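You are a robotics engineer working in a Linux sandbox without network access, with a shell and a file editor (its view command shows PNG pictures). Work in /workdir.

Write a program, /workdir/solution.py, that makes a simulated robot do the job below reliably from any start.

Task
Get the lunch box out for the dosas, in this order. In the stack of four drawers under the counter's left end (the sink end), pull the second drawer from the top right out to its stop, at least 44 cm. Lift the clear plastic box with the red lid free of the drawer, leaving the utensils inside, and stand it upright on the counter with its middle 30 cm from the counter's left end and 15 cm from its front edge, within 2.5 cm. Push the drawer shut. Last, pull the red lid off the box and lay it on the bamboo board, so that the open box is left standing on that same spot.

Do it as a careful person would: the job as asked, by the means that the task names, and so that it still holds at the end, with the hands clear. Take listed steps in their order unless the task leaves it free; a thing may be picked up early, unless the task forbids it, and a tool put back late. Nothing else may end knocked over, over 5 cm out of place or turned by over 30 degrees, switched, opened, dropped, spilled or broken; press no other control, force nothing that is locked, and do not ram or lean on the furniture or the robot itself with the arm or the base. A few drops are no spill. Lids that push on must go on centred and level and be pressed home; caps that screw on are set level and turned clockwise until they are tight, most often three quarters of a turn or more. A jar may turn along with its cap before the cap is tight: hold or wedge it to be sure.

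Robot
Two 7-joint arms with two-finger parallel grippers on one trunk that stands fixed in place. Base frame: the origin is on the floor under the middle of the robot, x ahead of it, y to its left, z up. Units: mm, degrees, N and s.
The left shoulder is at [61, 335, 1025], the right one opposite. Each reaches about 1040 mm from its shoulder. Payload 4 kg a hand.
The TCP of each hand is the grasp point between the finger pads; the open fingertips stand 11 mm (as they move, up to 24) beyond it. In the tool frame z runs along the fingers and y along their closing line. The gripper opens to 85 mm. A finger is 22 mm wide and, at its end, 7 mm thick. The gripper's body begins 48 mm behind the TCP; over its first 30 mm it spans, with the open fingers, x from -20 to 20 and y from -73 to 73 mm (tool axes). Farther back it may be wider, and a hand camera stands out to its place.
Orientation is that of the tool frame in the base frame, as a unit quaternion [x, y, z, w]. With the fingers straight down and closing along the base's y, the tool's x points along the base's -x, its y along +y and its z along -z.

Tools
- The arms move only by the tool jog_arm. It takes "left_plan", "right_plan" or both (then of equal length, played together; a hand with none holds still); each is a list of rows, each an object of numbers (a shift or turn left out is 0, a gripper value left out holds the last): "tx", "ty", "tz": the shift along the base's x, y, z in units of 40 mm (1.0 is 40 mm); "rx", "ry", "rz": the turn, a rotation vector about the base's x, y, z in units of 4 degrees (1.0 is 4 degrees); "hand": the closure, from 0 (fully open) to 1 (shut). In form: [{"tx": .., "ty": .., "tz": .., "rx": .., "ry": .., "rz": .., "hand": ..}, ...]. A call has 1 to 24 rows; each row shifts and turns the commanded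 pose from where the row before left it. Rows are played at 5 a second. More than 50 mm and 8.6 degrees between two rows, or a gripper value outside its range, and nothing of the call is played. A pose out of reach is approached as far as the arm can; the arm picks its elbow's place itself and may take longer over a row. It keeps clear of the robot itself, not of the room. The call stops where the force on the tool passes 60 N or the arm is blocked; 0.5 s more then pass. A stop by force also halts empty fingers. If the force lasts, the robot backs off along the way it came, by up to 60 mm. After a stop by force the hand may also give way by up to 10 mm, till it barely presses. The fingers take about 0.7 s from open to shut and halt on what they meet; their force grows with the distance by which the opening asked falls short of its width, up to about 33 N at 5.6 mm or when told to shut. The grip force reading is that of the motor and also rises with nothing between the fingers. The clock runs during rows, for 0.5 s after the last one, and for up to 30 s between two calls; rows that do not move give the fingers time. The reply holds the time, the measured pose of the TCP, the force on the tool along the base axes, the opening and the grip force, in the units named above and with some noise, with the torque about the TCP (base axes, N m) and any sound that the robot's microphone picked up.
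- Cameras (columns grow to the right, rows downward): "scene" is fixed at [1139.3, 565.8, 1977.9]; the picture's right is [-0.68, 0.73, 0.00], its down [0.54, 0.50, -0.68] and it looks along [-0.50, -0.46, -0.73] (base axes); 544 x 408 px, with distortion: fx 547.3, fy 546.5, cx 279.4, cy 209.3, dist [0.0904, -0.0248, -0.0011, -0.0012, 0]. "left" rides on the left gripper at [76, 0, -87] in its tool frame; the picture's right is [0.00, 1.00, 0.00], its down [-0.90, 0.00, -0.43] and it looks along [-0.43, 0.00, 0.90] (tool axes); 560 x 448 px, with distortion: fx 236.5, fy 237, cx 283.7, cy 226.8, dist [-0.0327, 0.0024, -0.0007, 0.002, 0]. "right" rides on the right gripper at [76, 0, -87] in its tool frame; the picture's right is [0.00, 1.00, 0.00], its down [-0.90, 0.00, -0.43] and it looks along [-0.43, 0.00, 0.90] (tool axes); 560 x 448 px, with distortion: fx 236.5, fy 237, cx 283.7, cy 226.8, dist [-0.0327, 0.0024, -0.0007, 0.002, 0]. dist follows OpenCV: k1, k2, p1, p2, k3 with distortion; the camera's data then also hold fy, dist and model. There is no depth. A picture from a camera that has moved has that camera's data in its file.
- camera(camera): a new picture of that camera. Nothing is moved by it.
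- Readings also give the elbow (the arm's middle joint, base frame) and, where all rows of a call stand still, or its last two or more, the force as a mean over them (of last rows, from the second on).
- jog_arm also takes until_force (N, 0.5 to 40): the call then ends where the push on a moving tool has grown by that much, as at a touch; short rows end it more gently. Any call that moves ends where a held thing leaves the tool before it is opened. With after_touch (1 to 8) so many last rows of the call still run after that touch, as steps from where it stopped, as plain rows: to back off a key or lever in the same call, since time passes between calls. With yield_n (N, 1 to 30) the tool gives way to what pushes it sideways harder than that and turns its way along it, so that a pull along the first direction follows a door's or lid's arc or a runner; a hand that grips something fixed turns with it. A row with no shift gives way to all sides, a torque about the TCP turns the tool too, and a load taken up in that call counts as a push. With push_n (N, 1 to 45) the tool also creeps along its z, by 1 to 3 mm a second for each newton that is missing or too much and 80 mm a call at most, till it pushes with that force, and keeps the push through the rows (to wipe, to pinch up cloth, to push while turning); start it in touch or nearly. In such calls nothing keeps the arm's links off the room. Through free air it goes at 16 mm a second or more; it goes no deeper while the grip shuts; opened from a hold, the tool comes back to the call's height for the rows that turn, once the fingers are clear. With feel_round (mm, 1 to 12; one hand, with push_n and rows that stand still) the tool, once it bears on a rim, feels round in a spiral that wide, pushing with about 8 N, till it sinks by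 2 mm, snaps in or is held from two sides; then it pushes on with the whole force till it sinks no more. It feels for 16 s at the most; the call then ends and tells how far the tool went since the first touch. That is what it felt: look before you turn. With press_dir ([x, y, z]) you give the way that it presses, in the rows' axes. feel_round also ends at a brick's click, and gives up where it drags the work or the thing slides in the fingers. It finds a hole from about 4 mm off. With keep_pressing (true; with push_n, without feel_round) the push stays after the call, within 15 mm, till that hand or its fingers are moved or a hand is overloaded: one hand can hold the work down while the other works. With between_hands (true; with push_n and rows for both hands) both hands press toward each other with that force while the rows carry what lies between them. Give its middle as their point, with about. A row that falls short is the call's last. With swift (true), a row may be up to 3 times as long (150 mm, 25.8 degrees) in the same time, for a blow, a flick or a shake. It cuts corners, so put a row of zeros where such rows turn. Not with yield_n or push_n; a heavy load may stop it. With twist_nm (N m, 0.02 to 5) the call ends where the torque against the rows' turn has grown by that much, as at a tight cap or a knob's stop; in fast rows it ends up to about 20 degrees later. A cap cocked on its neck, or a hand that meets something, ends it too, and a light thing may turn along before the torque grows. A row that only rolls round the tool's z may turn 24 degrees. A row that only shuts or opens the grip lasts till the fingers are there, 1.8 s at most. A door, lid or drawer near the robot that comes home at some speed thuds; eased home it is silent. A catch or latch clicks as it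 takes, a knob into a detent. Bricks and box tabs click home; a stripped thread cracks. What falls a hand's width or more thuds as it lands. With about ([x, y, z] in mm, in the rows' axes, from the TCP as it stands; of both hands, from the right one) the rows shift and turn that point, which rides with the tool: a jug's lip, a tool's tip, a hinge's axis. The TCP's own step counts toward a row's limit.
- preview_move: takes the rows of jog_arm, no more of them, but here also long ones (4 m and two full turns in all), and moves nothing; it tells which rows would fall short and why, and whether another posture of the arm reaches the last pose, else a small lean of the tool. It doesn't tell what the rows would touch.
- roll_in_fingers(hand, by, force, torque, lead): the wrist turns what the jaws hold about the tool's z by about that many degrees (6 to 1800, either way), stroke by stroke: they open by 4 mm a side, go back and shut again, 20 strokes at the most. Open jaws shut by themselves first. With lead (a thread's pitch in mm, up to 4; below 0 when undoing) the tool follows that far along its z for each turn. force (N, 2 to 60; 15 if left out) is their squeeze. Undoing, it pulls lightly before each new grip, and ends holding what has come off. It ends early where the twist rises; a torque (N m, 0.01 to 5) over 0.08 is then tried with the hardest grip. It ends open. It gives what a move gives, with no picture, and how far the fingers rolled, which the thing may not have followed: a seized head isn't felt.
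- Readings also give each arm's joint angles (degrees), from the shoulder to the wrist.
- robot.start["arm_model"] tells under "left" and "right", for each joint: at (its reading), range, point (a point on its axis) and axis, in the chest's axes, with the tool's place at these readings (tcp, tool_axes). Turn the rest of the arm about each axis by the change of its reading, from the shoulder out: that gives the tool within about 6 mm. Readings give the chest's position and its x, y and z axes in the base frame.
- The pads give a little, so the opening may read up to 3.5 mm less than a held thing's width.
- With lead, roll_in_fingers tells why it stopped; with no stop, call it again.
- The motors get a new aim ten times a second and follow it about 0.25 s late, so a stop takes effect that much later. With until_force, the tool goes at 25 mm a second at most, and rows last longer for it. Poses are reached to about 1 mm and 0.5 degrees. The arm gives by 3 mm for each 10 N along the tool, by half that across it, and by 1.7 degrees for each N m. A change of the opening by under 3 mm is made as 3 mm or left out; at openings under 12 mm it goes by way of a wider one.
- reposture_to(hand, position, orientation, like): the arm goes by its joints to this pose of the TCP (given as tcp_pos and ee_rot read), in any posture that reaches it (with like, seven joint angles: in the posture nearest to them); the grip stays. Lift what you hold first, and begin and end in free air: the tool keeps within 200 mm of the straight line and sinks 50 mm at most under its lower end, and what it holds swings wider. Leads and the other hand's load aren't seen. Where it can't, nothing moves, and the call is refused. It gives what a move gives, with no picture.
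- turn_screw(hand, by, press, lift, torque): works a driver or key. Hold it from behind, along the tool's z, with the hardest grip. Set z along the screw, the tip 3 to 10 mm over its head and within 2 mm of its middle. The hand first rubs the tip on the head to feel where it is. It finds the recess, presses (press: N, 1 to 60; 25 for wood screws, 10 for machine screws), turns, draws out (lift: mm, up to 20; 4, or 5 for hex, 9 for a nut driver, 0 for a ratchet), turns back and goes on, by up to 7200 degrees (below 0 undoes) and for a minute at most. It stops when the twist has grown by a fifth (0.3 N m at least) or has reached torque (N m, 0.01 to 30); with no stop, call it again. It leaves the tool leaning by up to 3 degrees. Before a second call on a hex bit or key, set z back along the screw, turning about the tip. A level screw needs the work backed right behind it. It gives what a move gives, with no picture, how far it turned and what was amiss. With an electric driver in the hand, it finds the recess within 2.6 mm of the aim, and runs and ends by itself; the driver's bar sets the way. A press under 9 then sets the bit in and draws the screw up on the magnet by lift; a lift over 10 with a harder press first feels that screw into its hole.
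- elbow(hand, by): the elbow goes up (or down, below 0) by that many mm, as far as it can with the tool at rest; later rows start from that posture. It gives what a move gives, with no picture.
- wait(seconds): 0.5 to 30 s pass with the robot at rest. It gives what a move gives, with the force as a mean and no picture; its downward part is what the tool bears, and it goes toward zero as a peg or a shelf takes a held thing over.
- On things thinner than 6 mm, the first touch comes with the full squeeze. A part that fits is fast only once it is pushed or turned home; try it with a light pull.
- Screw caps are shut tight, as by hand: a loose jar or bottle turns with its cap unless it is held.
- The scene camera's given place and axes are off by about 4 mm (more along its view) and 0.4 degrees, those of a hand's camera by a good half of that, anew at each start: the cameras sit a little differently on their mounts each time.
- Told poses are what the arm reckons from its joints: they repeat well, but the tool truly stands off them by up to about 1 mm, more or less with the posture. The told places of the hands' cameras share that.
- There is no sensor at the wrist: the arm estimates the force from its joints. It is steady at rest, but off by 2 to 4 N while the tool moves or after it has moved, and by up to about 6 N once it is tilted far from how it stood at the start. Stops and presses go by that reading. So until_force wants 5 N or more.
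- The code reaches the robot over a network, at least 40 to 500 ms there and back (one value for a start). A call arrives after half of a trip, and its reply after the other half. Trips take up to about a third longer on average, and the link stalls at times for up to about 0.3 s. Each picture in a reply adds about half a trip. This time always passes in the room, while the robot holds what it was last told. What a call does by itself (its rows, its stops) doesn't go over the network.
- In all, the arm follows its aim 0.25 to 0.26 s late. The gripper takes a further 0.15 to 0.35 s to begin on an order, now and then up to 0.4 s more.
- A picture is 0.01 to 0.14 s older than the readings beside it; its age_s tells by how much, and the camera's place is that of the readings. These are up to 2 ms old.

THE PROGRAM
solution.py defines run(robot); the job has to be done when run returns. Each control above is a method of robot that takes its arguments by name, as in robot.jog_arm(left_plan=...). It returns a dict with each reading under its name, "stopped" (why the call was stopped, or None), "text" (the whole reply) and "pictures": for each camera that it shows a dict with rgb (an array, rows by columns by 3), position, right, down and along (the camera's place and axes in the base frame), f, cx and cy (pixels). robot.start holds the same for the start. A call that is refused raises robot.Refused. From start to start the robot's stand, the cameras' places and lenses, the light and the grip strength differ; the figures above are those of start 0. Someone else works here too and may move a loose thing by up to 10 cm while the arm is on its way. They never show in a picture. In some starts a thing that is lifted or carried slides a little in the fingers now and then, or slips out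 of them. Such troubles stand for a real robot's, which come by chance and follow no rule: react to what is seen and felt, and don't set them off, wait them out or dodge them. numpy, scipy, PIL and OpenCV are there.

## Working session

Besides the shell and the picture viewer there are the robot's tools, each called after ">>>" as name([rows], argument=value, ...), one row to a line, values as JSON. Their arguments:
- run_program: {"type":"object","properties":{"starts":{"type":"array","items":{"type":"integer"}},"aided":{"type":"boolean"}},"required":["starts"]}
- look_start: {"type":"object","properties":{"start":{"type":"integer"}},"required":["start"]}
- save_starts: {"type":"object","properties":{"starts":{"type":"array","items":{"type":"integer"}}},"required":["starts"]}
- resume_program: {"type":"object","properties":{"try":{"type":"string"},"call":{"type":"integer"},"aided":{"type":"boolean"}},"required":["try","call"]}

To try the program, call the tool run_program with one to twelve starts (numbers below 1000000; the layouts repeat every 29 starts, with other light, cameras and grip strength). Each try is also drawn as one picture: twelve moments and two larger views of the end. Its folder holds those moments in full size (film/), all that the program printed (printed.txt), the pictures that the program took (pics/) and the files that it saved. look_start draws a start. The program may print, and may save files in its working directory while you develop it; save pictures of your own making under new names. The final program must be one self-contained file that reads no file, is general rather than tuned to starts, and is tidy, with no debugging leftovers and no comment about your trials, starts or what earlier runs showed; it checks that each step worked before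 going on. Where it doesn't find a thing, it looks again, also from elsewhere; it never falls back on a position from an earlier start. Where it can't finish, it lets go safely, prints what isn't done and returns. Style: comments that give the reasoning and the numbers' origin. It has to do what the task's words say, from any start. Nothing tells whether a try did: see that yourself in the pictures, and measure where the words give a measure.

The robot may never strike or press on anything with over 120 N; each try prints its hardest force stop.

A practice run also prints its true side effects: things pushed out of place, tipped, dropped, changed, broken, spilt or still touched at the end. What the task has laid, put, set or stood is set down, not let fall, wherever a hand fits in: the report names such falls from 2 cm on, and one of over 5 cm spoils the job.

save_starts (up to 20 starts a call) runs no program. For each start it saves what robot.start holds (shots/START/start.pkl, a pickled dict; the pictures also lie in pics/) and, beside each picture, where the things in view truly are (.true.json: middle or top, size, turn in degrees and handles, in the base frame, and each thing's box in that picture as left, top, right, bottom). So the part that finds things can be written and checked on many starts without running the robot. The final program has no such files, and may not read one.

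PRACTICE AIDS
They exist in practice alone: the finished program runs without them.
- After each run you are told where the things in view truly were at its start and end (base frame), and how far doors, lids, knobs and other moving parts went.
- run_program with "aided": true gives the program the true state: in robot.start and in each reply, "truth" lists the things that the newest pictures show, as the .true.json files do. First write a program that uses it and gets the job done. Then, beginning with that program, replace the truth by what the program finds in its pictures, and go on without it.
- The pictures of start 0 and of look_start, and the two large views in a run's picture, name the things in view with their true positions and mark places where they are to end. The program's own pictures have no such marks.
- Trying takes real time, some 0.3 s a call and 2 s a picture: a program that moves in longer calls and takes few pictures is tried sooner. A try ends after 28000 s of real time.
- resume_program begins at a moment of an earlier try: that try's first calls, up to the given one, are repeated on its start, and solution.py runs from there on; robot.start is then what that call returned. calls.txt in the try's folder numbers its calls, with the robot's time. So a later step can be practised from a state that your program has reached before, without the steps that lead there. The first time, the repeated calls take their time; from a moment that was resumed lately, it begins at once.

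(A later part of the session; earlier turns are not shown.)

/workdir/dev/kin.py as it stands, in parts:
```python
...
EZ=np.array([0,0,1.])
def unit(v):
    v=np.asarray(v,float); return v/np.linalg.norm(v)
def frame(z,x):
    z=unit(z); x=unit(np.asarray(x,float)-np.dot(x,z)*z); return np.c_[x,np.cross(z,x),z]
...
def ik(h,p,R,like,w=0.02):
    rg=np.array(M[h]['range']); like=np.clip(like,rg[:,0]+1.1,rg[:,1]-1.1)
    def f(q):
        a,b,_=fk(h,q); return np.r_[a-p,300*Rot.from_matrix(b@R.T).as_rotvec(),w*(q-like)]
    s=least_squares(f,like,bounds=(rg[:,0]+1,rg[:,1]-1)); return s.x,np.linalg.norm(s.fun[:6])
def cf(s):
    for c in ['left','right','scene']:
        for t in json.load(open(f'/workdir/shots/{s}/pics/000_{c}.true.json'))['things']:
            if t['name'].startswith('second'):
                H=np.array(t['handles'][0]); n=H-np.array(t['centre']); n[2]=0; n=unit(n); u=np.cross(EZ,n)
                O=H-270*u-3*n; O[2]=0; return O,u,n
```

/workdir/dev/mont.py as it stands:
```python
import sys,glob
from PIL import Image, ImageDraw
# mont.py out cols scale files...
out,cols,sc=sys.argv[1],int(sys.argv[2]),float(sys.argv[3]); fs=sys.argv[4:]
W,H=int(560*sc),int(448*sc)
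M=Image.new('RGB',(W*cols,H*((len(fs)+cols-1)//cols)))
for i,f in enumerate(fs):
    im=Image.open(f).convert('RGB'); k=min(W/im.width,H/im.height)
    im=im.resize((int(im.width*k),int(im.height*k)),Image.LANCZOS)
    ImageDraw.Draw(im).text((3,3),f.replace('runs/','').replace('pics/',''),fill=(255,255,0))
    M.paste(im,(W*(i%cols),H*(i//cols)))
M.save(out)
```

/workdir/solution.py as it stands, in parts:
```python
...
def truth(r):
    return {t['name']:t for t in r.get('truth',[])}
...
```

View /tmp/a.png

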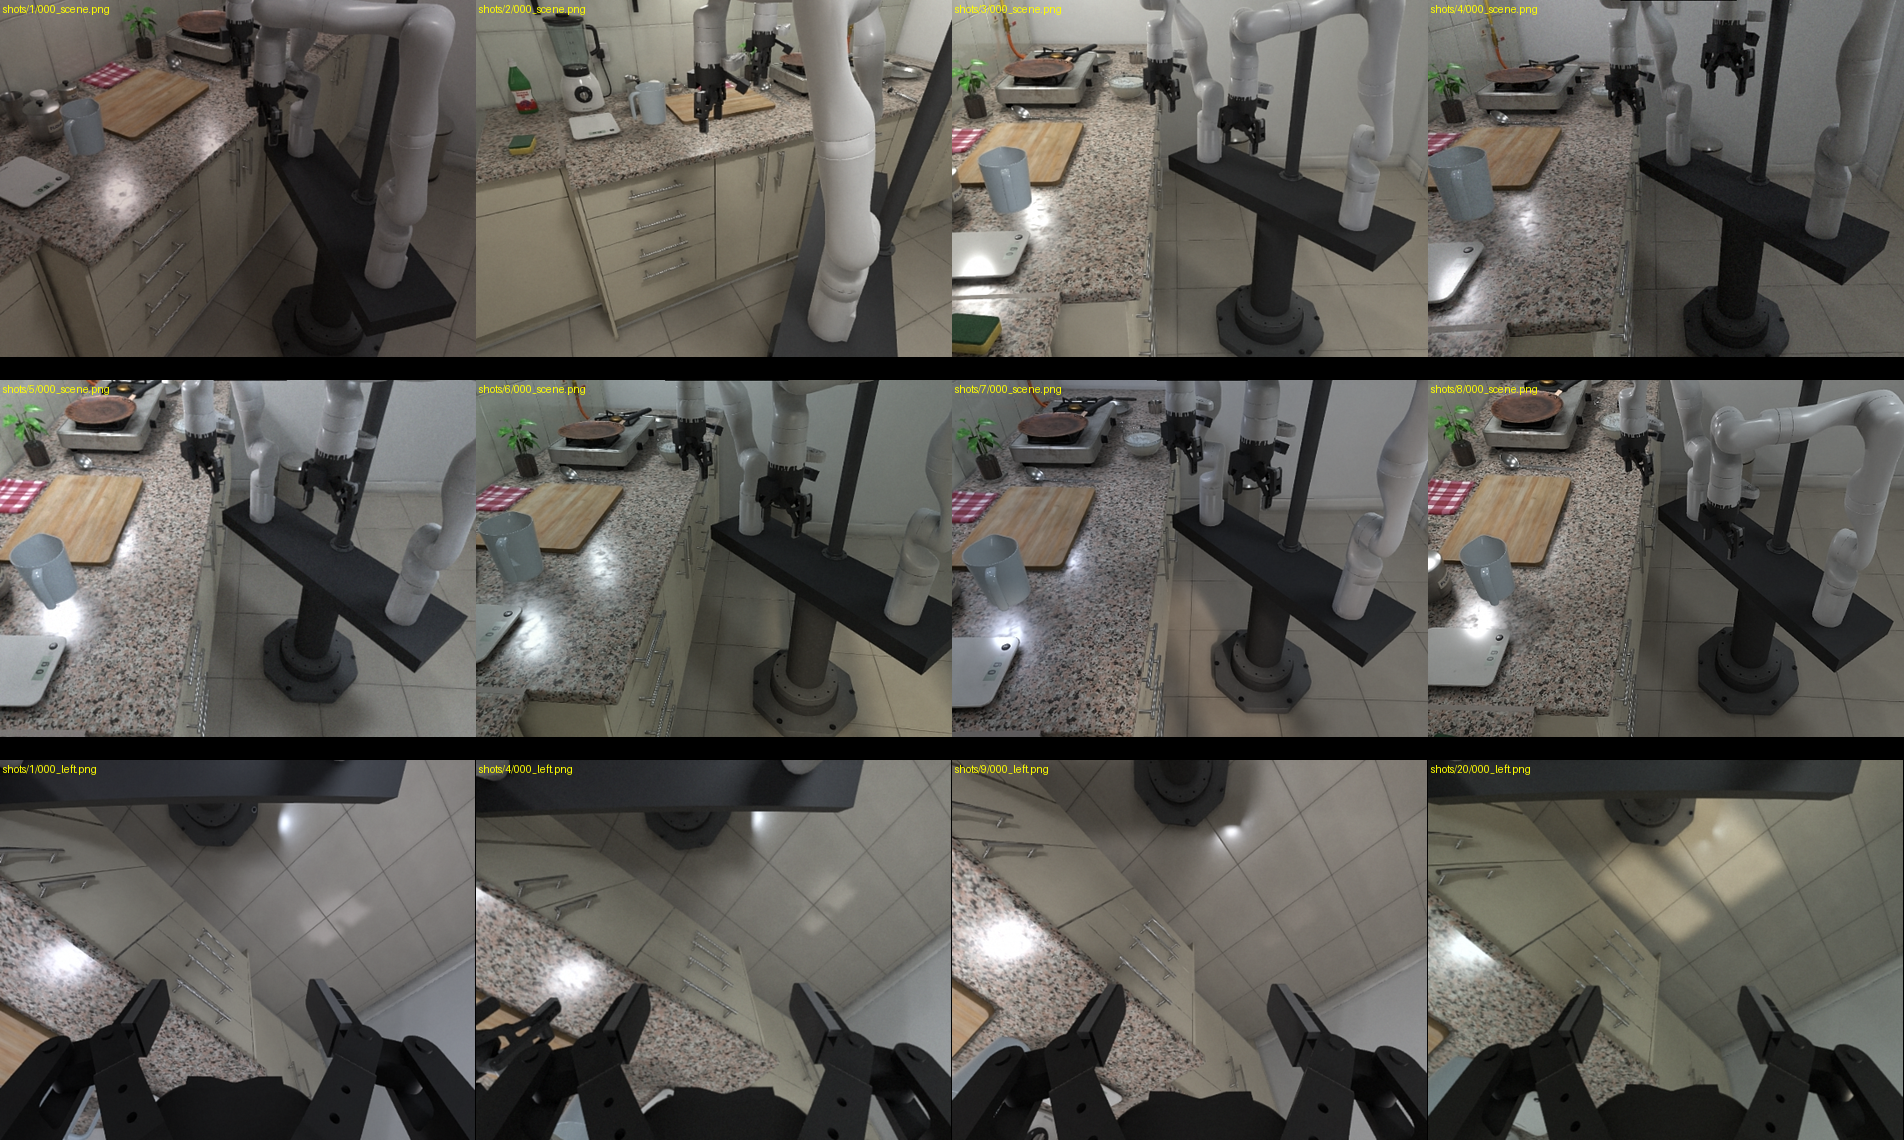

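```bash
cd /workdir; cat > /tmp/k1.py <<'E'
import sys; sys.path.insert(0,'dev')
from kin import *
def az(a): return np.array([np.cos(np.radians(a)),np.sin(np.radians(a)),0])
def lean(d,al):
    al=np.radians(al); return frame(d*np.sin(al)-EZ*np.cos(al),EZ)
def rep(name,h,f,like):
    Q=[];W=[];E=[];EL=[]
    for s in range(29):
        O,u,n=cf(s); p,R=f(O,u,n); q,e=ik(h,p,R,np.array(like,float)); Q.append(q);E.append(e)
        sh=np.array([61,335 if h=='left' else -335,1025]); W.append(np.linalg.norm(p-310*R[:,2]-sh))
    Q=np.array(Q); print(name,'err',np.round(max(E),1),'wrist',np.round([min(W),max(W)]),'q',Q.mean(0).round(),'sd',Q.std(0).round())
RS=np.array([61,-335,0.])
rep('survey1','right',lambda O,u,n:(np.array([650,-200,1170.]),lean(az(50),40)),[0,30,-20,60,0,50,-60])
rep('survey2','right',lambda O,u,n:(O+280*u-50*n+1080*EZ,lean(-u,40)),[0,30,-20,60,0,50,-60])
rep('drawerlook','right',lambda O,u,n:(O+400*u+260*n+940*EZ,lean(-u,35)),[20,40,-20,80,0,40,-30])
rep('drawerlook2','right',lambda O,u,n:(O+310*u+300*n+800*EZ,lean(-u,30)),[30,60,-20,80,20,30,-30])
rep('pinch','right',lambda O,u,n:(O+212*u+272*n+706*EZ,lean(-u,30)),[41,69,-12,61,35,22,-33])
rep('pinch far','right',lambda O,u,n:(O+150*u+300*n+706*EZ,lean(-u,30)),[41,69,-12,61,35,22,-33])
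rep('pinch far45','right',lambda O,u,n:(O+150*u+300*n+706*EZ,lean(-u,40)),[41,69,-12,61,35,22,-33])
rep('lifted','right',lambda O,u,n:(O+212*u+272*n+1020*EZ,lean(-u,30)),[20,40,-12,61,35,22,-33])
def gd(O,u,n):
    G=O+300*u-150*n; b=G-RS; d=az(np.degrees(np.arctan2(b[1],b[0]))-30); return G,d,np.cross(d,EZ)
def f(O,u,n,z=989,s=0,al=30):
    G,d,sd=gd(O,u,n); return G+43*sd-s*d+z*EZ,lean(d,al)
rep('goal','right',f,[13,46,-6,54,24,55,-41])
rep('goal+30','right',lambda *a:f(*a,z=1020),[13,46,-6,54,24,55,-41])
rep('goal look','right',lambda *a:f(*a,z=1085,s=110),[13,46,-6,54,24,55,-41])
rep('lid','right',lambda *a:f(*a,s=24,al=22),[13,46,-6,54,24,55,-41])
rep('lid+50','right',lambda *a:f(*a,z=1040,s=24,al=22),[13,46,-6,54,24,55,-41])
def f(O,u,n,z=921,s=50):
    G,d,sd=gd(O,u,n); return G-s*d+z*EZ,lean(d,68)
rep('hold','left',f,[60,58,28,80,-48,-21,12])
rep('standoff','left',lambda *a:f(*a,z=1070,s=220),[60,58,28,80,-48,-21,12])
rep('standoff low','left',lambda *a:f(*a,z=950,s=180),[60,58,28,80,-48,-21,12])
def f(O,u,n):
    B=O+714*u-430*n; b=B-RS; d=unit(b); return B+43*np.cross(d,EZ)-24*d+956*EZ,lean(d,22)
rep('board','right',f,[13,46,-6,54,24,55,-41])
def att(u,n,th,ps):
    z0=-n*np.cos(np.radians(th))-EZ*np.sin(np.radians(th)); return frame(z0*np.cos(np.radians(ps))+u*np.sin(np.radians(ps)),-u)
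rep('bars1','left',lambda O,u,n:(O+300*u+230*n+800*EZ,att(u,n,35,10)),[0,70,-30,100,0,0,-20])
rep('bars2','left',lambda O,u,n:(O+300*u+200*n+640*EZ,att(u,n,25,10)),[0,80,-30,90,0,0,-20])
rep('grasp','left',lambda O,u,n:(O+270*u+9*n+658*EZ,att(u,n,40,28)),[0,80,-30,90,0,0,-20])
rep('out','left',lambda O,u,n:(O+270*u+484*n+658*EZ,att(u,n,40,28)),[-45,90,-52,109,3,6,-8])
E
python3 /tmp/k1.py
```

```text
survey1 err 0.0 wrist [599. 599.] q [-36.  32. -62.  70.   5.  59.  36.] sd [0. 0. 0. 0. 0. 0. 0.]
survey2 err 0.0 wrist [552. 674.] q [ -3.  40. -44.  66.  19.  44.  12.] sd [9. 4. 4. 9. 1. 4. 3.]
drawerlook err 0.0 wrist [362. 477.] q [ 56.  23.   0. 111.  27.  13. -34.] sd [6. 4. 6. 6. 2. 3. 5.]
drawerlook2 err 0.0 wrist [442. 566.] q [ 58.  47.   1.  93.  27.  12. -37.] sd [4. 3. 5. 8. 3. 5. 3.]
pinch err 0.0 wrist [531. 659.] q [ 50.  66.  -8.  70.  35.  17. -36.] sd [ 4.  4.  6. 10.  2.  7.  4.]
pinch far err 0.0 wrist [597. 723.] q [ 50.  75. -14.  48.  34.  31. -29.] sd [ 4.  6.  4. 14.  2.  8.  7.]
pinch far45 err 0.1 wrist [558. 682.] q [ 54.  72.  -2.  63.  43.  11. -49.] sd [ 8.  3. 11. 11. 25.  8. 20.]
lifted err 0.0 wrist [591. 708.] q [ 43.  46. -25.  53.  28.  56. -21.] sd [ 6.  6.  1. 11.  1.  5.  4.]
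goal err 0.0 wrist [568. 698.] q [ 19.  43.  -6.  60.  26.  53. -45.] sd [ 5.  5.  1. 10.  1.  5.  2.]
goal+30 err 0.0 wrist [582. 708.] q [ 19.  42.  -6.  56.  25.  58. -43.] sd [ 5.  6.  1. 11.  1.  5.  2.]
goal look err 0.0 wrist [543. 657.] q [ 24.  28.  -8.  71.  27.  61. -51.] sd [5. 5. 1. 8. 1. 3. 2.]
lid err 0.0 wrist [588. 716.] q [ 17.  45.  -9.  54.  21.  64. -40.] sd [ 5.  6.  1. 11.  1.  5.  2.]
lid+50 err 0.1 wrist [611. 735.] q [ 18.  45.  -9.  45.  20.  73. -38.] sd [ 6.  7.  1. 13.  1.  6.  2.]
hold err 0.0 wrist [459. 582.] q [ 60.  54.  27.  91. -46. -25.   9.] sd [4. 3. 1. 9. 3. 5. 3.]
standoff err 0.0 wrist [377. 465.] q [ 80.  26.  32. 113. -72. -31.  39.] sd [2. 4. 5. 5. 6. 7. 5.]
standoff low err 0.0 wrist [367. 471.] q [ 72.  43.  27. 113. -49. -36.   8.] sd [4. 2. 2. 6. 4. 3. 2.]
board err 0.0 wrist [525. 622.] q [-37.  37. -16.  77.  12.  45.  -3.] sd [6. 3. 2. 6. 2. 3. 1.]
bars1 err 0.0 wrist [248. 400.] q [-48.  72. -55. 132.  11. -20. -23.] sd [10.  1.  2.  7.  3.  7.  3.]
bars2 err 0.0 wrist [354. 474.] q [-54. 108. -49. 115.  33. -19.  -9.] sd [10.  0.  5.  6.  4.  7.  4.]
grasp err 0.0 wrist [540. 689.] q [-19.  93. -52.  69.  -6.  27. -10.] sd [10.  1.  1. 12.  2.  8.  2.]
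out err 0.0 wrist [337. 489.] q [-82.  86. -40. 111.  14.  35.  13.] sd [9. 1. 3. 5. 1. 6. 4.]
```

```bash
cd /workdir; cut -c1-260 runs/011_start19/log.txt | tail -42; python3 dev/mont.py /tmp/a.png 3 1.0 runs/011_start19/pics/{085_right,101_left,105_scene,113_scene,114_right,116_left}.png
```

```text
    food box [811.0, -158.0, 930.0] 165.0 0
s=36 t 126.1 left [763.5, -146.4, 922.1] F [-0.3, 0.6, -1.8] T [-0.13, -0.32, 0.04] w 84.8 0.0 q [59.5, 60.6, 32.0, 76.0, -51.7, -15.3, 14.1] el [252.0, 16.1, 1228.1] STOP None []
    lid [811.0, -158.0, 959.0] 165.0 0
    food box [811.0, -158.0, 930.0] 165.0 0
s=39 t 127.7 left [766.8, -145.0, 920.2] F [1.2, -0.2, -2.1] T [-0.08, -0.27, 0.21] w 84.8 0.0 q [59.0, 60.9, 31.8, 75.6, -51.3, -15.2, 14.1] el [256.0, 17.0, 1227.0] STOP None []
    lid [811.0, -158.0, 959.0] 165.0 0
    food box [811.0, -158.0, 930.0] 165.0 0
s=42 t 129.0 left [769.8, -147.1, 920.8] F [1.8, -0.7, -3.2] T [-0.18, -0.41, 0.14] w 84.8 0.0 q [58.4, 61.0, 31.3, 74.9, -50.6, -15.1, 14.0] el [259.2, 18.9, 1226.0] STOP None []
    lid [814.0, -159.0, 959.0] 165.0 0
    food box [814.0, -159.0, 930.0] 165.0 0
 t 130.6 left [765.8, -145.6, 921.5] F [0.5, -0.6, -3.8] T [-0.12, -0.53, 0.12] w 84.8 0.1 q [59.3, 60.8, 32.1, 75.7, -51.7, -15.3, 14.1] el [254.0, 16.1, 1227.2] STOP None []
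grip t 132.5 left [765.6, -145.8, 921.7] F [-0.1, -1.5, -2.6] T [-0.08, -0.51, 0.24] w 77.6 37.6 q [59.1, 60.6, 31.8, 75.7, -51.6, -15.1, 14.0] el [253.8, 17.1, 1228.0] STOP None []
    lid [814.0, -159.0, 959.0] 165.0 0
    food box [814.0, -159.0, 930.0] 165.0 0
 t 134.9 right [780.6, -194.5, 1049.5] F [0.0, 0.2, -1.2] T [-0.12, 0.01, -0.02] w 33.6 0.0 q [13.2, 49.9, -7.2, 33.1, 17.3, 78.9, -32.6] el [374.1, -262.1, 1297.0] STOP None []
 t 136.2 right [780.0, -195.0, 998.4] F [-0.5, -0.1, 1.6] T [-0.03, -0.03, 0.03] w 33.6 0.1 q [12.8, 48.6, -6.7, 45.3, 17.8, 67.6, -35.5] el [368.1, -265.0, 1304.0] STOP None []
touch t 138.8 right [779.8, -194.2, 989.6] F [-1.1, 0.2, 1.5] T [-0.06, -0.24, 0.05] w 33.6 0.0 q [12.7, 49.0, -6.7, 45.9, 17.5, 66.9, -35.5] el [371.0, -265.9, 1301.0] STOP stopped in row 9 (right hand): the force on the tool changed by as much as was asked; 
     ["stopped in row 9 (right hand): the force on the tool changed by as much as was asked; the commanded pose now lies on the row's line, as far along as the tool got"]
[-0.27084324  0.2255856   0.69050689]
 t 139.8 right [779.6, -194.0, 990.3] F [-0.6, 0.8, 0.3] T [-0.15, -0.22, 0.03] w 33.6 0.0 q [12.7, 49.0, -6.7, 45.7, 17.5, 67.1, -35.5] el [370.0, -265.9, 1300.9] STOP None []
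grip t 141.4 right [779.8, -194.5, 990.7] F [-1.2, 0.3, 1.5] T [-0.17, 0.07, 0.02] w 12.0 37.3 q [12.7, 49.0, -6.7, 45.7, 17.5, 67.1, -35.5] el [370.1, -266.1, 1302.0] STOP None []
    lid [814.0, -158.0, 959.0] 165.0 0
    food box [814.0, -158.0, 930.0] 165.0 0
pull t 144.1 right [779.9, -194.7, 991.3] F [0.4, 0.0, -3.8] T [-0.29, -0.04, -0.13] w 12.0 37.6 q [12.7, 49.0, -6.6, 45.5, 17.6, 67.3, -35.4] el [371.1, -264.9, 1300.8] STOP None []
    L [765.6, -145.9, 921.9] [1.1, -0.5, 0.3] [-0.19, -0.22, 0.13] [-0.29, -0.04, -0.13] [([814.0, -159.0, 960.0], 0), ([814.0, -159.0, 931.0], 0)]
pull t 146.3 right [780.2, -194.4, 994.0] F [2.2, -2.0, -8.6] T [-0.21, -0.21, 0.02] w 12.0 38.6 q [12.9, 49.0, -6.5, 45.1, 17.6, 67.6, -35.4] el [369.8, -264.9, 1300.9] STOP None []
    L [766.6, -146.2, 923.8] [-0.9, 1.2, 2.9] [-0.34, -0.48, -0.05] [-0.21, -0.21, 0.02] [([814.0, -159.0, 963.0], 1), ([815.0, -159.0, 933.0], 1)]
pull t 148.5 right [780.6, -194.9, 995.0] F [1.7, -2.5, -10.3] T [-0.27, -0.04, -0.03] w 12.0 37.9 q [12.9, 49.0, -6.5, 44.9, 17.7, 67.8, -35.4] el [369.8, -264.9, 1300.9] STOP None []
    L [767.0, -147.0, 924.4] [-0.7, 2.0, 6.1] [-0.43, -0.37, -0.05] [-0.27, -0.04, -0.03] [([815.0, -159.0, 964.0], 2), ([815.0, -160.0, 934.0], 2)]
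pull t 150.8 right [780.3, -194.5, 996.6] F [1.7, -1.8, -12.7] T [-0.21, -0.11, -0.12] w 12.0 37.8 q [12.9, 49.0, -6.5, 44.6, 17.6, 68.1, -35.2] el [370.0, -264.9, 1301.9] STOP None []
    L [767.3, -147.2, 924.9] [-0.5, 1.9, 8.1] [-0.62, -0.4, -0.04] [-0.21, -0.11, -0.12] [([815.0, -159.0, 965.0], 3), ([815.0, -160.0, 936.0], 3)]
pull t 153.1 right [779.5, -194.1, 1005.8] F [0.6, 0.7, -0.7] T [-0.12, 0.02, -0.08] w 12.0 37.5 q [12.8, 48.7, -6.7, 43.5, 17.3, 69.4, -34.9] el [369.0, -264.9, 1303.0] STOP None []
     ['heard: pop']
    L [767.3, -146.1, 920.8] [-0.1, 0.3, 6.2] [-0.47, -0.32, 0.16] [-0.12, 0.02, -0.08] [([814.0, -158.0, 974.0], 4), ([816.0, -159.0, 931.0], 0)]
pull t 155.3 right [779.1, -193.9, 1008.9] F [0.8, 0.6, -2.3] T [-0.15, -0.03, -0.08] w 12.0 38.0 q [12.8, 48.7, -6.7, 43.0, 17.2, 70.0, -34.7] el [369.0, -264.9, 1303.0] STOP None []
    L [767.2, -146.2, 920.8] [-0.7, 0.1, 8.4] [-0.22, -0.26, 0.19] [-0.15, -0.03, -0.08] [([813.0, -158.0, 978.0], 4), ([816.0, -159.0, 931.0], 0)]
pull t 157.6 right [779.5, -193.7, 1011.2] F [-0.8, 1.2, -2.0] T [-0.27, -0.11, 0.17] w 12.0 38.4 q [12.9, 48.8, -6.7, 42.3, 17.2, 70.6, -34.6] el [369.1, -265.0, 1301.9] STOP None []
    L [767.2, -146.2, 920.8] [-0.4, -0.5, 10.3] [-0.1, -0.47, 0.15] [-0.27, -0.11, 0.17] [([814.0, -158.0, 980.0], 4), ([816.0, -159.0, 931.0], 0)]
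pull t 159.8 right [778.8, -193.7, 1014.7] F [-0.2, 1.5, -1.1] T [-0.2, 0.05, -0.22] w 12.0 38.8 q [12.9, 48.7, -6.7, 41.9, 17.2, 71.0, -34.4] el [369.0, -265.0, 1302.8] STOP None []
    L [767.3, -146.4, 920.8] [-1.9, 1.5, 11.0] [-0.35, -0.39, -0.02] [-0.2, 0.05, -0.22] [([813.0, -158.0, 984.0], 4), ([816.0, -159.0, 931.0], 0)]
    lid [813.0, -158.0, 983.0] 166.0 4
    food box [816.0, -159.0, 931.0] 165.0 0
```

View /tmp/a.png

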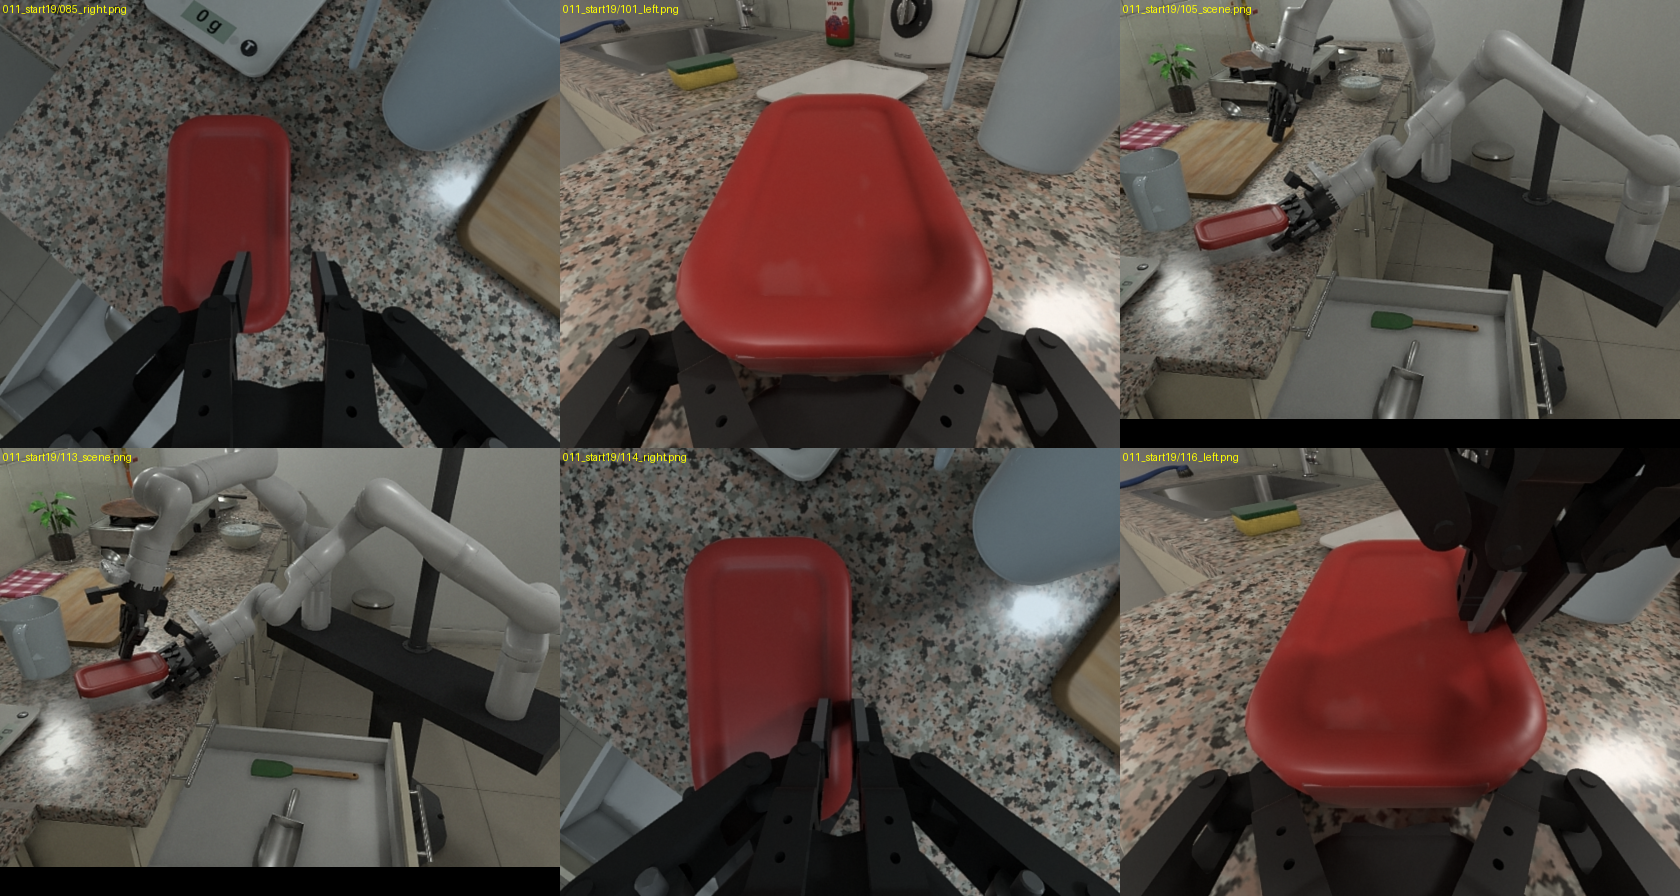

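```bash
cd /workdir; cat > dev/proxy.py <<'E'


# ---- dev only ----
import pickle as _pk
def log(*a):
    with open('log.txt','a') as f: print(*a,file=f)
class Proxy:
    def __init__(s,r):
        s._r=r; s.start=r.start; s.Refused=r.Refused; s.n=0; s.truth={}; s.seen={}; s.take(r.start)
    def take(s,r):
        s.seen={t['name']:t for t in r.get('truth',[])}; s.truth.update(s.seen)
    def __getattr__(s,name):
        fn=getattr(s._r,name)
        def call(**k):
            import inspect
            who='>'.join(f.function+':'+str(f.lineno) for f in inspect.stack()[1:6] if f.function not in('call','move','jog','play','_call','command','run','<module>','_run') and f.filename.endswith('solution.py'))
            s.n+=1
            try: r=fn(**k)
            except s.Refused as e:
                log(s.n,name,who,'REFUSED',str(e)[:300]); raise
            if name=='camera':
                s.take(r); log(s.n,'camera',k['camera'],who,[(n,t.get('centre',t.get('top')),t.get('yaw'),t.get('tilt'),t.get('now')) for n,t in s.seen.items() if n in('lid','food box') or 'board' in n])
                if s.seen: _pk.dump(dict(s.truth),open('truth_%03d.pkl'%s.n,'wb'))
            elif name=='preview_move': log(s.n,name,r['text'][:200])
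            else:
                hs=[h for h in('left','right') if h+'_plan' in k or k.get('hand')==h] or ['left','right']
                for h in hs:
                    log(s.n,'t%.0f'%r['time'],who,h[0].upper(),r[h+'_tcp_pos'],'F',r[h+'_ft_force'],'w',r[h+'_gripper_width'],'q',[round(x) for x in r[h+'_joint angles']],{a:b for a,b in k.items() if a in('until_force','push_n','yield_n')} or '')
                ex=[l[:170] for l in r['text'].split('\n') if not l.startswith(('left_','right_','chest','time')) and 'joints allow' not in l]
                if ex: log('      !',ex)
            return r
        return call
_run=run
def run(robot):
    global DEV
    DEV=Proxy(robot)
    _run(DEV)
E
cat > dev/m1.py <<'E'
import numpy as np
from scipy.spatial.transform import Rotation

UP = np.array([0.0, 0.0, 1.0])
SHOULDER = {"left": np.array([61.0, 335.0, 1025.0]), "right": np.array([61.0, -335.0, 1025.0])}
WRIST_BACK = 310.0
EASY_REACH = 700.0

class Trouble(Exception):
    pass

def unit(v):
    return np.asarray(v, float) / np.linalg.norm(v)

def level(v):
    return unit([v[0], v[1], 0.0])

def turned(v, degrees):
    return Rotation.from_euler("z", degrees, degrees=True).apply(v)

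def tool_frame(z, x):
    z = unit(z)
    x = unit(x - np.dot(x, z) * z)
    return np.column_stack([x, np.cross(z, x), z])

def leaning(heading, degrees):
    a = np.radians(degrees)
    return tool_frame(heading * np.sin(a) - UP * np.cos(a), UP)

class Rig:
    def __init__(self, robot):
        self.robot = robot
        self.state = robot.start
        self.left, self.right = Arm(self, "left"), Arm(self, "right")
    def command(self, name, **options):
        self.state = getattr(self.robot, name)(**options)
        return self.state

class Arm:
    def __init__(self, rig, side):
        self.rig, self.side = rig, side
    @property
    def place(self):
        return np.array(self.rig.state[self.side + "_tcp_pos"], float)
    @property
    def axes(self):
        return Rotation.from_quat(self.rig.state[self.side + "_ee_rot"]).as_matrix()
    @property
    def width(self):
        return self.rig.state[self.side + "_gripper_width"]
    @property
    def force(self):
        return np.array(self.rig.state[self.side + "_ft_force"], float)
    def play(self, rows, **options):
        for first in range(0, len(rows), 24):
            reply = self.rig.command("jog_arm", **{self.side + "_plan": rows[first:first + 24]}, **options)
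            if reply["stopped"]:
                break
        return reply
    def rows(self, place, axes=None, step=40.0):
        shift = place - self.place
        turn = np.zeros(3) if axes is None else Rotation.from_matrix(axes @ self.axes.T).as_rotvec(degrees=True)
        count = max(1, int(np.ceil(max(np.linalg.norm(shift) / step, np.linalg.norm(turn) / min(8.0, step / 4 + 1)))))
        values = np.concatenate([shift / 40, turn / 4]) / count
        return [dict(zip(("tx", "ty", "tz", "rx", "ry", "rz"), map(float, values)))] * count
    def move(self, place, axes=None, step=40.0):
        reply = self.play(self.rows(place, axes, step))
        if reply["stopped"] or np.linalg.norm(self.place - place) > 8:
            log('SHORT',self.side,(self.place-place).round(1))
    def feel(self, place, axes=None, step=3.0, force=5.0):
        return bool(self.play(self.rows(place, axes, step), until_force=force)["stopped"])
    def open_to(self, width):
        self.play([{"hand": 1 - width / 85.0}])
        return self.width
    def swing(self, place, axes, posture):
        self.rig.command("reposture_to", hand=self.side, position=place.tolist(),
                         orientation=Rotation.from_matrix(axes).as_quat().tolist(), like=posture)
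    def look(self):
        return self.rig.robot.camera(camera=self.side)["pictures"][self.side]

def drawer_axes(u, n, tilt, yaw):
    t, y = np.radians(tilt), np.radians(yaw)
    return tool_frame((-n * np.cos(t) - UP * np.sin(t)) * np.cos(y) + u * np.sin(y), -u)

def pinch_pose(centre, d, lean, back=0.0):
    axes = leaning(d, lean)
    corner = centre + 43 * np.cross(d, UP) - back * d
    return corner - 23.5 * axes[:, 2] + 11 * axes[:, 0], axes

def least_lean(*spots):
    for lean in range(22, 45):
        poses = [pinch_pose(c, d, lean, b) for c, d, b in spots]
        if all(np.linalg.norm(p - WRIST_BACK * R[:, 2] - SHOULDER["right"]) < EASY_REACH + 10 for p, R in poses):
            break
    return lean

def lid_truth(arm, toward):
    arm.look()
    t = DEV.truth['lid']; d = turned([1, 0, 0], t['yaw'])
    return np.array(t['centre']) + 4 * UP, d * np.sign(d @ toward)

def pinch(right, c, d, lean, back=0.0):
    p, R = pinch_pose(c, d, lean, back)
    right.move(p + 60 * UP, R)
    c, d = lid_truth(right, d)
    p, R = pinch_pose(c, d, lean, back)
    right.move(p + 14 * UP, R)
    right.feel(p - 10 * UP, R, step=2)
    touch = right.place
    log('touch error', (touch - p).round(1))
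    right.move(touch + 1.6 * UP)
    right.open_to(0)
    right.look()
    return c + (touch - p)[2] * UP, d

def run(robot):
    rig = Rig(robot); left, right = rig.left, rig.right
    T = DEV.truth['second left drawer unit drawer']
    H = np.array(T['handles'][0]); n = level(H - np.array(T['centre'])); u = np.cross(UP, n)
    O = H - 270 * u - 3 * n; O[2] = 0
    P = lambda a, b, z: O + a * u + b * n + z * UP
    X = np.array([1.0, 0, 0])
    left.move(np.r_[left.place[:2], 1180.0])
    left.swing(np.array([480.0, 450, 1100]), leaning(turned(X, -30), 45), [0, 30, -20, 100, 0, 20, -20])
    right.move(np.r_[right.place[:2], 1200.0])
    right.swing(np.array([650.0, -200, 1170]), leaning(turned(X, 50), 40), [-20, 30, -45, 70, 10, 55, 20])
    right.look()
    right.move(P(400, -70, 1110), leaning(-u, 40)); right.look()
    right.move(P(260, -50, 1080)); right.look()
    right.move(P(450, 100, 1130))
    # drawers
    left.swing(P(300, 280, 900), drawer_axes(u, n, 35, 10), [-45, 65, -55, 130, 10, -20, -23])
    left.move(P(290, 230, 800)); left.look()
    left.move(P(290, 200, 640), drawer_axes(u, n, 25, 10)); left.look()
    R = drawer_axes(u, n, 40, 28); z = R[:, 2]; z0 = unit(z - u * (z @ u))
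    left.open_to(34)
    left.move(H - 90 * z, R); left.look()
    left.move(H - 40 * z, R)
    left.feel(H - 7 * z0, R, step=5, force=6)
    left.open_to(0)
    shut = left.place
    left.play(left.rows(shut + 440 * n, step=20), yield_n=8)
    left.feel(left.place + 70 * n, step=5, force=15)
    log('travel', (left.place - shut) @ n)
    left.move(left.place - 1.5 * n)
    # box
    right.open_to(34)
    right.move(P(420, 260, 1050), leaning(-u, 35))
    right.move(P(400, 260, 940)); c, d = lid_truth(right, -u)
    right.move(c - 110 * d + 130 * UP, leaning(d, 30)); c, d = lid_truth(right, -u)
    G = P(300, -150, 963); gd = turned(level(G - SHOULDER['right']), -30)
    lean = least_lean((c + 120 * UP, d, 0), (G + 30 * UP, gd, 0)); log('lean', lean)
    c, d = pinch(right, c, d, lean)
    p = right.place
    right.move(p + 40 * UP, step=8); right.look()
    right.move(p + 130 * UP, step=20)
    right.move(*pinch_pose(P(300, 170, 1000), d, lean), step=25); right.look()
    p, R = pinch_pose(G, gd, lean)
    right.move(p + 30 * UP, R, step=25); right.look()
    right.feel(p - 10 * UP, R)
    log('set error', (right.place - p).round(1))
    right.open_to(34)
    right.move(right.place + 45 * UP - 20 * gd); right.look()
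    right.move(G - 110 * gd + 130 * UP, leaning(gd, 30)); c, d = lid_truth(right, gd)
    log('goal error', (c - G).round(1))
    # board
    B = P(714, -430, 918)
    right.move(P(560, -100, 1180), leaning(-n, 40)); right.look()
    # shut
    left.play(left.rows(shut + 30 * n, step=20), yield_n=8)
    left.feel(left.place - 45 * n, step=3, force=12)
    log('shut error', (left.place - shut) @ n)
    left.open_to(34)
    left.move(left.place - 90 * z); left.look()
    left.move(P(290, 200, 640), drawer_axes(u, n, 25, 10)); left.look()
    left.move(P(290, 230, 800), drawer_axes(u, n, 35, 10)); left.look()
    log('drawer', DEV.truth['second left drawer unit drawer']['now'])
    left.move(P(200, 300, 1050))
    left.open_to(85)
    RL = leaning(d, 68)
    left.swing(c - 260 * d + 110 * UP, RL, [75, 30, 32, 113, -65, -31, 30])
    right.move(G - 110 * gd + 130 * UP, leaning(gd, 30)); c, d = lid_truth(right, gd)
    lean = least_lean((c + 30 * UP, d, 25)); log('lean', lean)
    c, d = pinch(right, c, d, lean, 25)
    hold = c - 50 * d - 42 * UP; RL = leaning(d, 68)
    left.move(hold - 100 * d + 25 * UP, RL); left.look()
    left.move(hold - 60 * d + 3 * UP, RL, step=20)
    left.feel(hold - 40 * d, RL, step=5, force=6)
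    left.feel(hold, RL, step=5, force=6)
    log('hold error', (left.place - hold).round(1))
    left.open_to(0); left.look()
    left.play([{}] * 8, push_n=20, press_dir=[0, 0, -1], keep_pressing=True)
    z0 = right.place[2]
    for k in range(12):
        r = right.play([{'tz': 1 / 40}] * (3 + k) + [{}] * 2)
        log('   L', left.place, left.force); left.look()
        if 'pop' in r['text'] or right.width < 5: break
    right.move(np.r_[right.place[:2], z0 + 32], step=8); left.look(); right.look()
    left.open_to(85)
    left.move(left.place - 60 * d + 3 * UP, step=10)
    left.move(left.place - 100 * d + 60 * UP); left.look()
    bd = level(B - SHOULDER['right'])
    right.move(*pinch_pose(P(560, -130, 1000), unit(d + bd), lean, 25), step=25); right.look()
    right.move(*pinch_pose(P(700, -200, 1100), bd, lean, 25), step=25); right.look()
    p, R = pinch_pose(B + 12 * UP, bd, lean, 25)
    right.move(p + 30 * UP, R, step=25); right.look()
    right.feel(p - 10 * UP, R)
    log('lay error', (right.place - p).round(1))
    right.open_to(34)
    right.move(right.place + 50 * UP)
    right.move(B - 110 * bd + 180 * UP, leaning(bd, 30)); right.look()
    left.move(G - 200 * d + 150 * UP); left.look()
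E
cat dev/m1.py dev/proxy.py > solution.py
```

```text
(no output)
```

>>> run_program(starts=[19,4], aided=true)

```text
start 19: the program ran to its end; ended at 187 s after 109 calls; force stops 0; side effects: none; picture: runs/013_start19/film.png
truly, at the start (base frame, mm): second left drawer unit drawer middle [892.0, -211.0, 636.0], slid to 0.0 (shut 0.0, open 475.0); counter front strip top [244.0, -586.0, 900.0], turned -141.0 degrees
truly, at the end (base frame, mm): second left drawer unit drawer middle [892.0, -211.0, 636.0], slid to -0.0 (shut 0.0, open 475.0); food box middle [814.0, -161.0, 930.0], turned 163.0 degrees; counter front strip top [244.0, -586.0, 900.0], turned -141.0 degrees; lid middle [665.0, -635.0, 936.0], turned 154.0 degrees; bamboo board middle [661.0, -634.0, 909.0], turned -141.0 degrees; steel ladle middle [408.0, -824.0, 916.0], turned -53.0 degrees; water jug middle [894.0, -373.0, 972.0], turned 59.0 degrees; red check tea towel middle [746.0, -908.0, 903.0], its own corners [[619.0, -912.0, 901.0], [622.0, -917.0, 903.0], [627.0, -911.0, 904.0], [627.0, -908.0, 907.0]], 26% lying open; salt tin lid middle [919.0, -757.0, 956.0], turned -141.0 degrees; salt tin middle [919.0, -757.0, 925.0], turned -141.0 degrees; kitchen scale tare button middle [989.0, -212.0, 919.0], slid to -0.0 (shut 0.0, open 2.0); teaspoon middle [863.0, -807.0, 907.0], turned -56.0 degrees; top left drawer unit drawer middle [892.0, -211.0, 780.0], slid to 0.0 (shut 0.0, open 475.0)
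truly, parts that move: second left drawer unit drawer slides from 0 (shut) to 475 (open) mm: 0 at the start, 0 to 475 on the way, -0 at the end; kitchen scale tare button slides from 0 (shut) to 2 (open) mm: -0 at the start, -0 to -0 on the way, -0 at the end; top left drawer unit drawer slides from 0 (shut) to 475 (open) mm: 0 at the start, 0 to 0 on the way, 0 at the end; left pan cupboard door turns from 0 (shut) to 108 (open) degrees: 0 at the start, 0 to 0 on the way, 0 at the end; third left drawer unit drawer slides from 0 (shut) to 475 (open) mm: 0 at the start, 0 to 0 on the way, 0 at the end; dial turns from 0 (shut) to 355 (open) degrees: 0 at the start, 0 to 0 on the way, 0 at the end

start 4: the program ran to its end; ended at 232 s after 125 calls; force stops 0; side effects: tiffin box tipped; picture: runs/013_start4/film.png
truly, at the start (base frame, mm): second left drawer unit drawer middle [838.0, -12.0, 636.0], slid to 0.0 (shut 0.0, open 475.0); counter front strip top [293.0, -526.0, 900.0], turned -128.0 degrees; water jug middle [876.0, -170.0, 972.0], turned 72.0 degrees
truly, at the end (base frame, mm): second left drawer unit drawer middle [838.0, -12.0, 636.0], slid to -0.0 (shut 0.0, open 475.0); food box middle [728.0, -455.0, 960.0], turned 148.0 degrees; counter front strip top [293.0, -526.0, 900.0], turned -128.0 degrees; lid middle [713.0, -479.0, 967.0], turned 148.0 degrees; bamboo board middle [710.0, -476.0, 909.0], turned -128.0 degrees; steel ladle middle [507.0, -719.0, 916.0], turned -40.0 degrees; water jug middle [876.0, -170.0, 972.0], turned 72.0 degrees; red check tea towel middle [855.0, -724.0, 903.0], its own corners [[732.0, -757.0, 901.0], [737.0, -761.0, 903.0], [740.0, -754.0, 904.0], [740.0, -751.0, 907.0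]], 26% lying open; salt tin lid middle [989.0, -537.0, 956.0], turned -128.0 degrees; salt tin middle [989.0, -537.0, 925.0], turned -128.0 degrees; kitchen scale tare button middle [932.0, 9.0, 919.0], slid to -0.0 (shut 0.0, open 2.0); teaspoon middle [947.0, -599.0, 907.0], turned -43.0 degrees; top left drawer unit drawer middle [838.0, -12.0, 780.0], slid to 0.0 (shut 0.0, open 475.0)
truly, parts that move: second left drawer unit drawer slides from 0 (shut) to 475 (open) mm: 0 at the start, 0 to 463.2 on the way, -0 at the end; kitchen scale tare button slides from 0 (shut) to 2 (open) mm: -0 at the start, -0 to -0 on the way, -0 at the end; top left drawer unit drawer slides from 0 (shut) to 475 (open) mm: 0 at the start, 0 to 0 on the way, 0 at the end; left pan cupboard door turns from 0 (shut) to 108 (open) degrees: 0 at the start, 0 to 0 on the way, 0 at the end; third left drawer unit drawer slides from 0 (shut) to 475 (open) mm: 0 at the start, 0 to 0 on the way, 0 at the end; dial turns from 0 (shut) to 355 (open) degrees: 0 at the start, 0 to 0 on the way, 0 at the end
```

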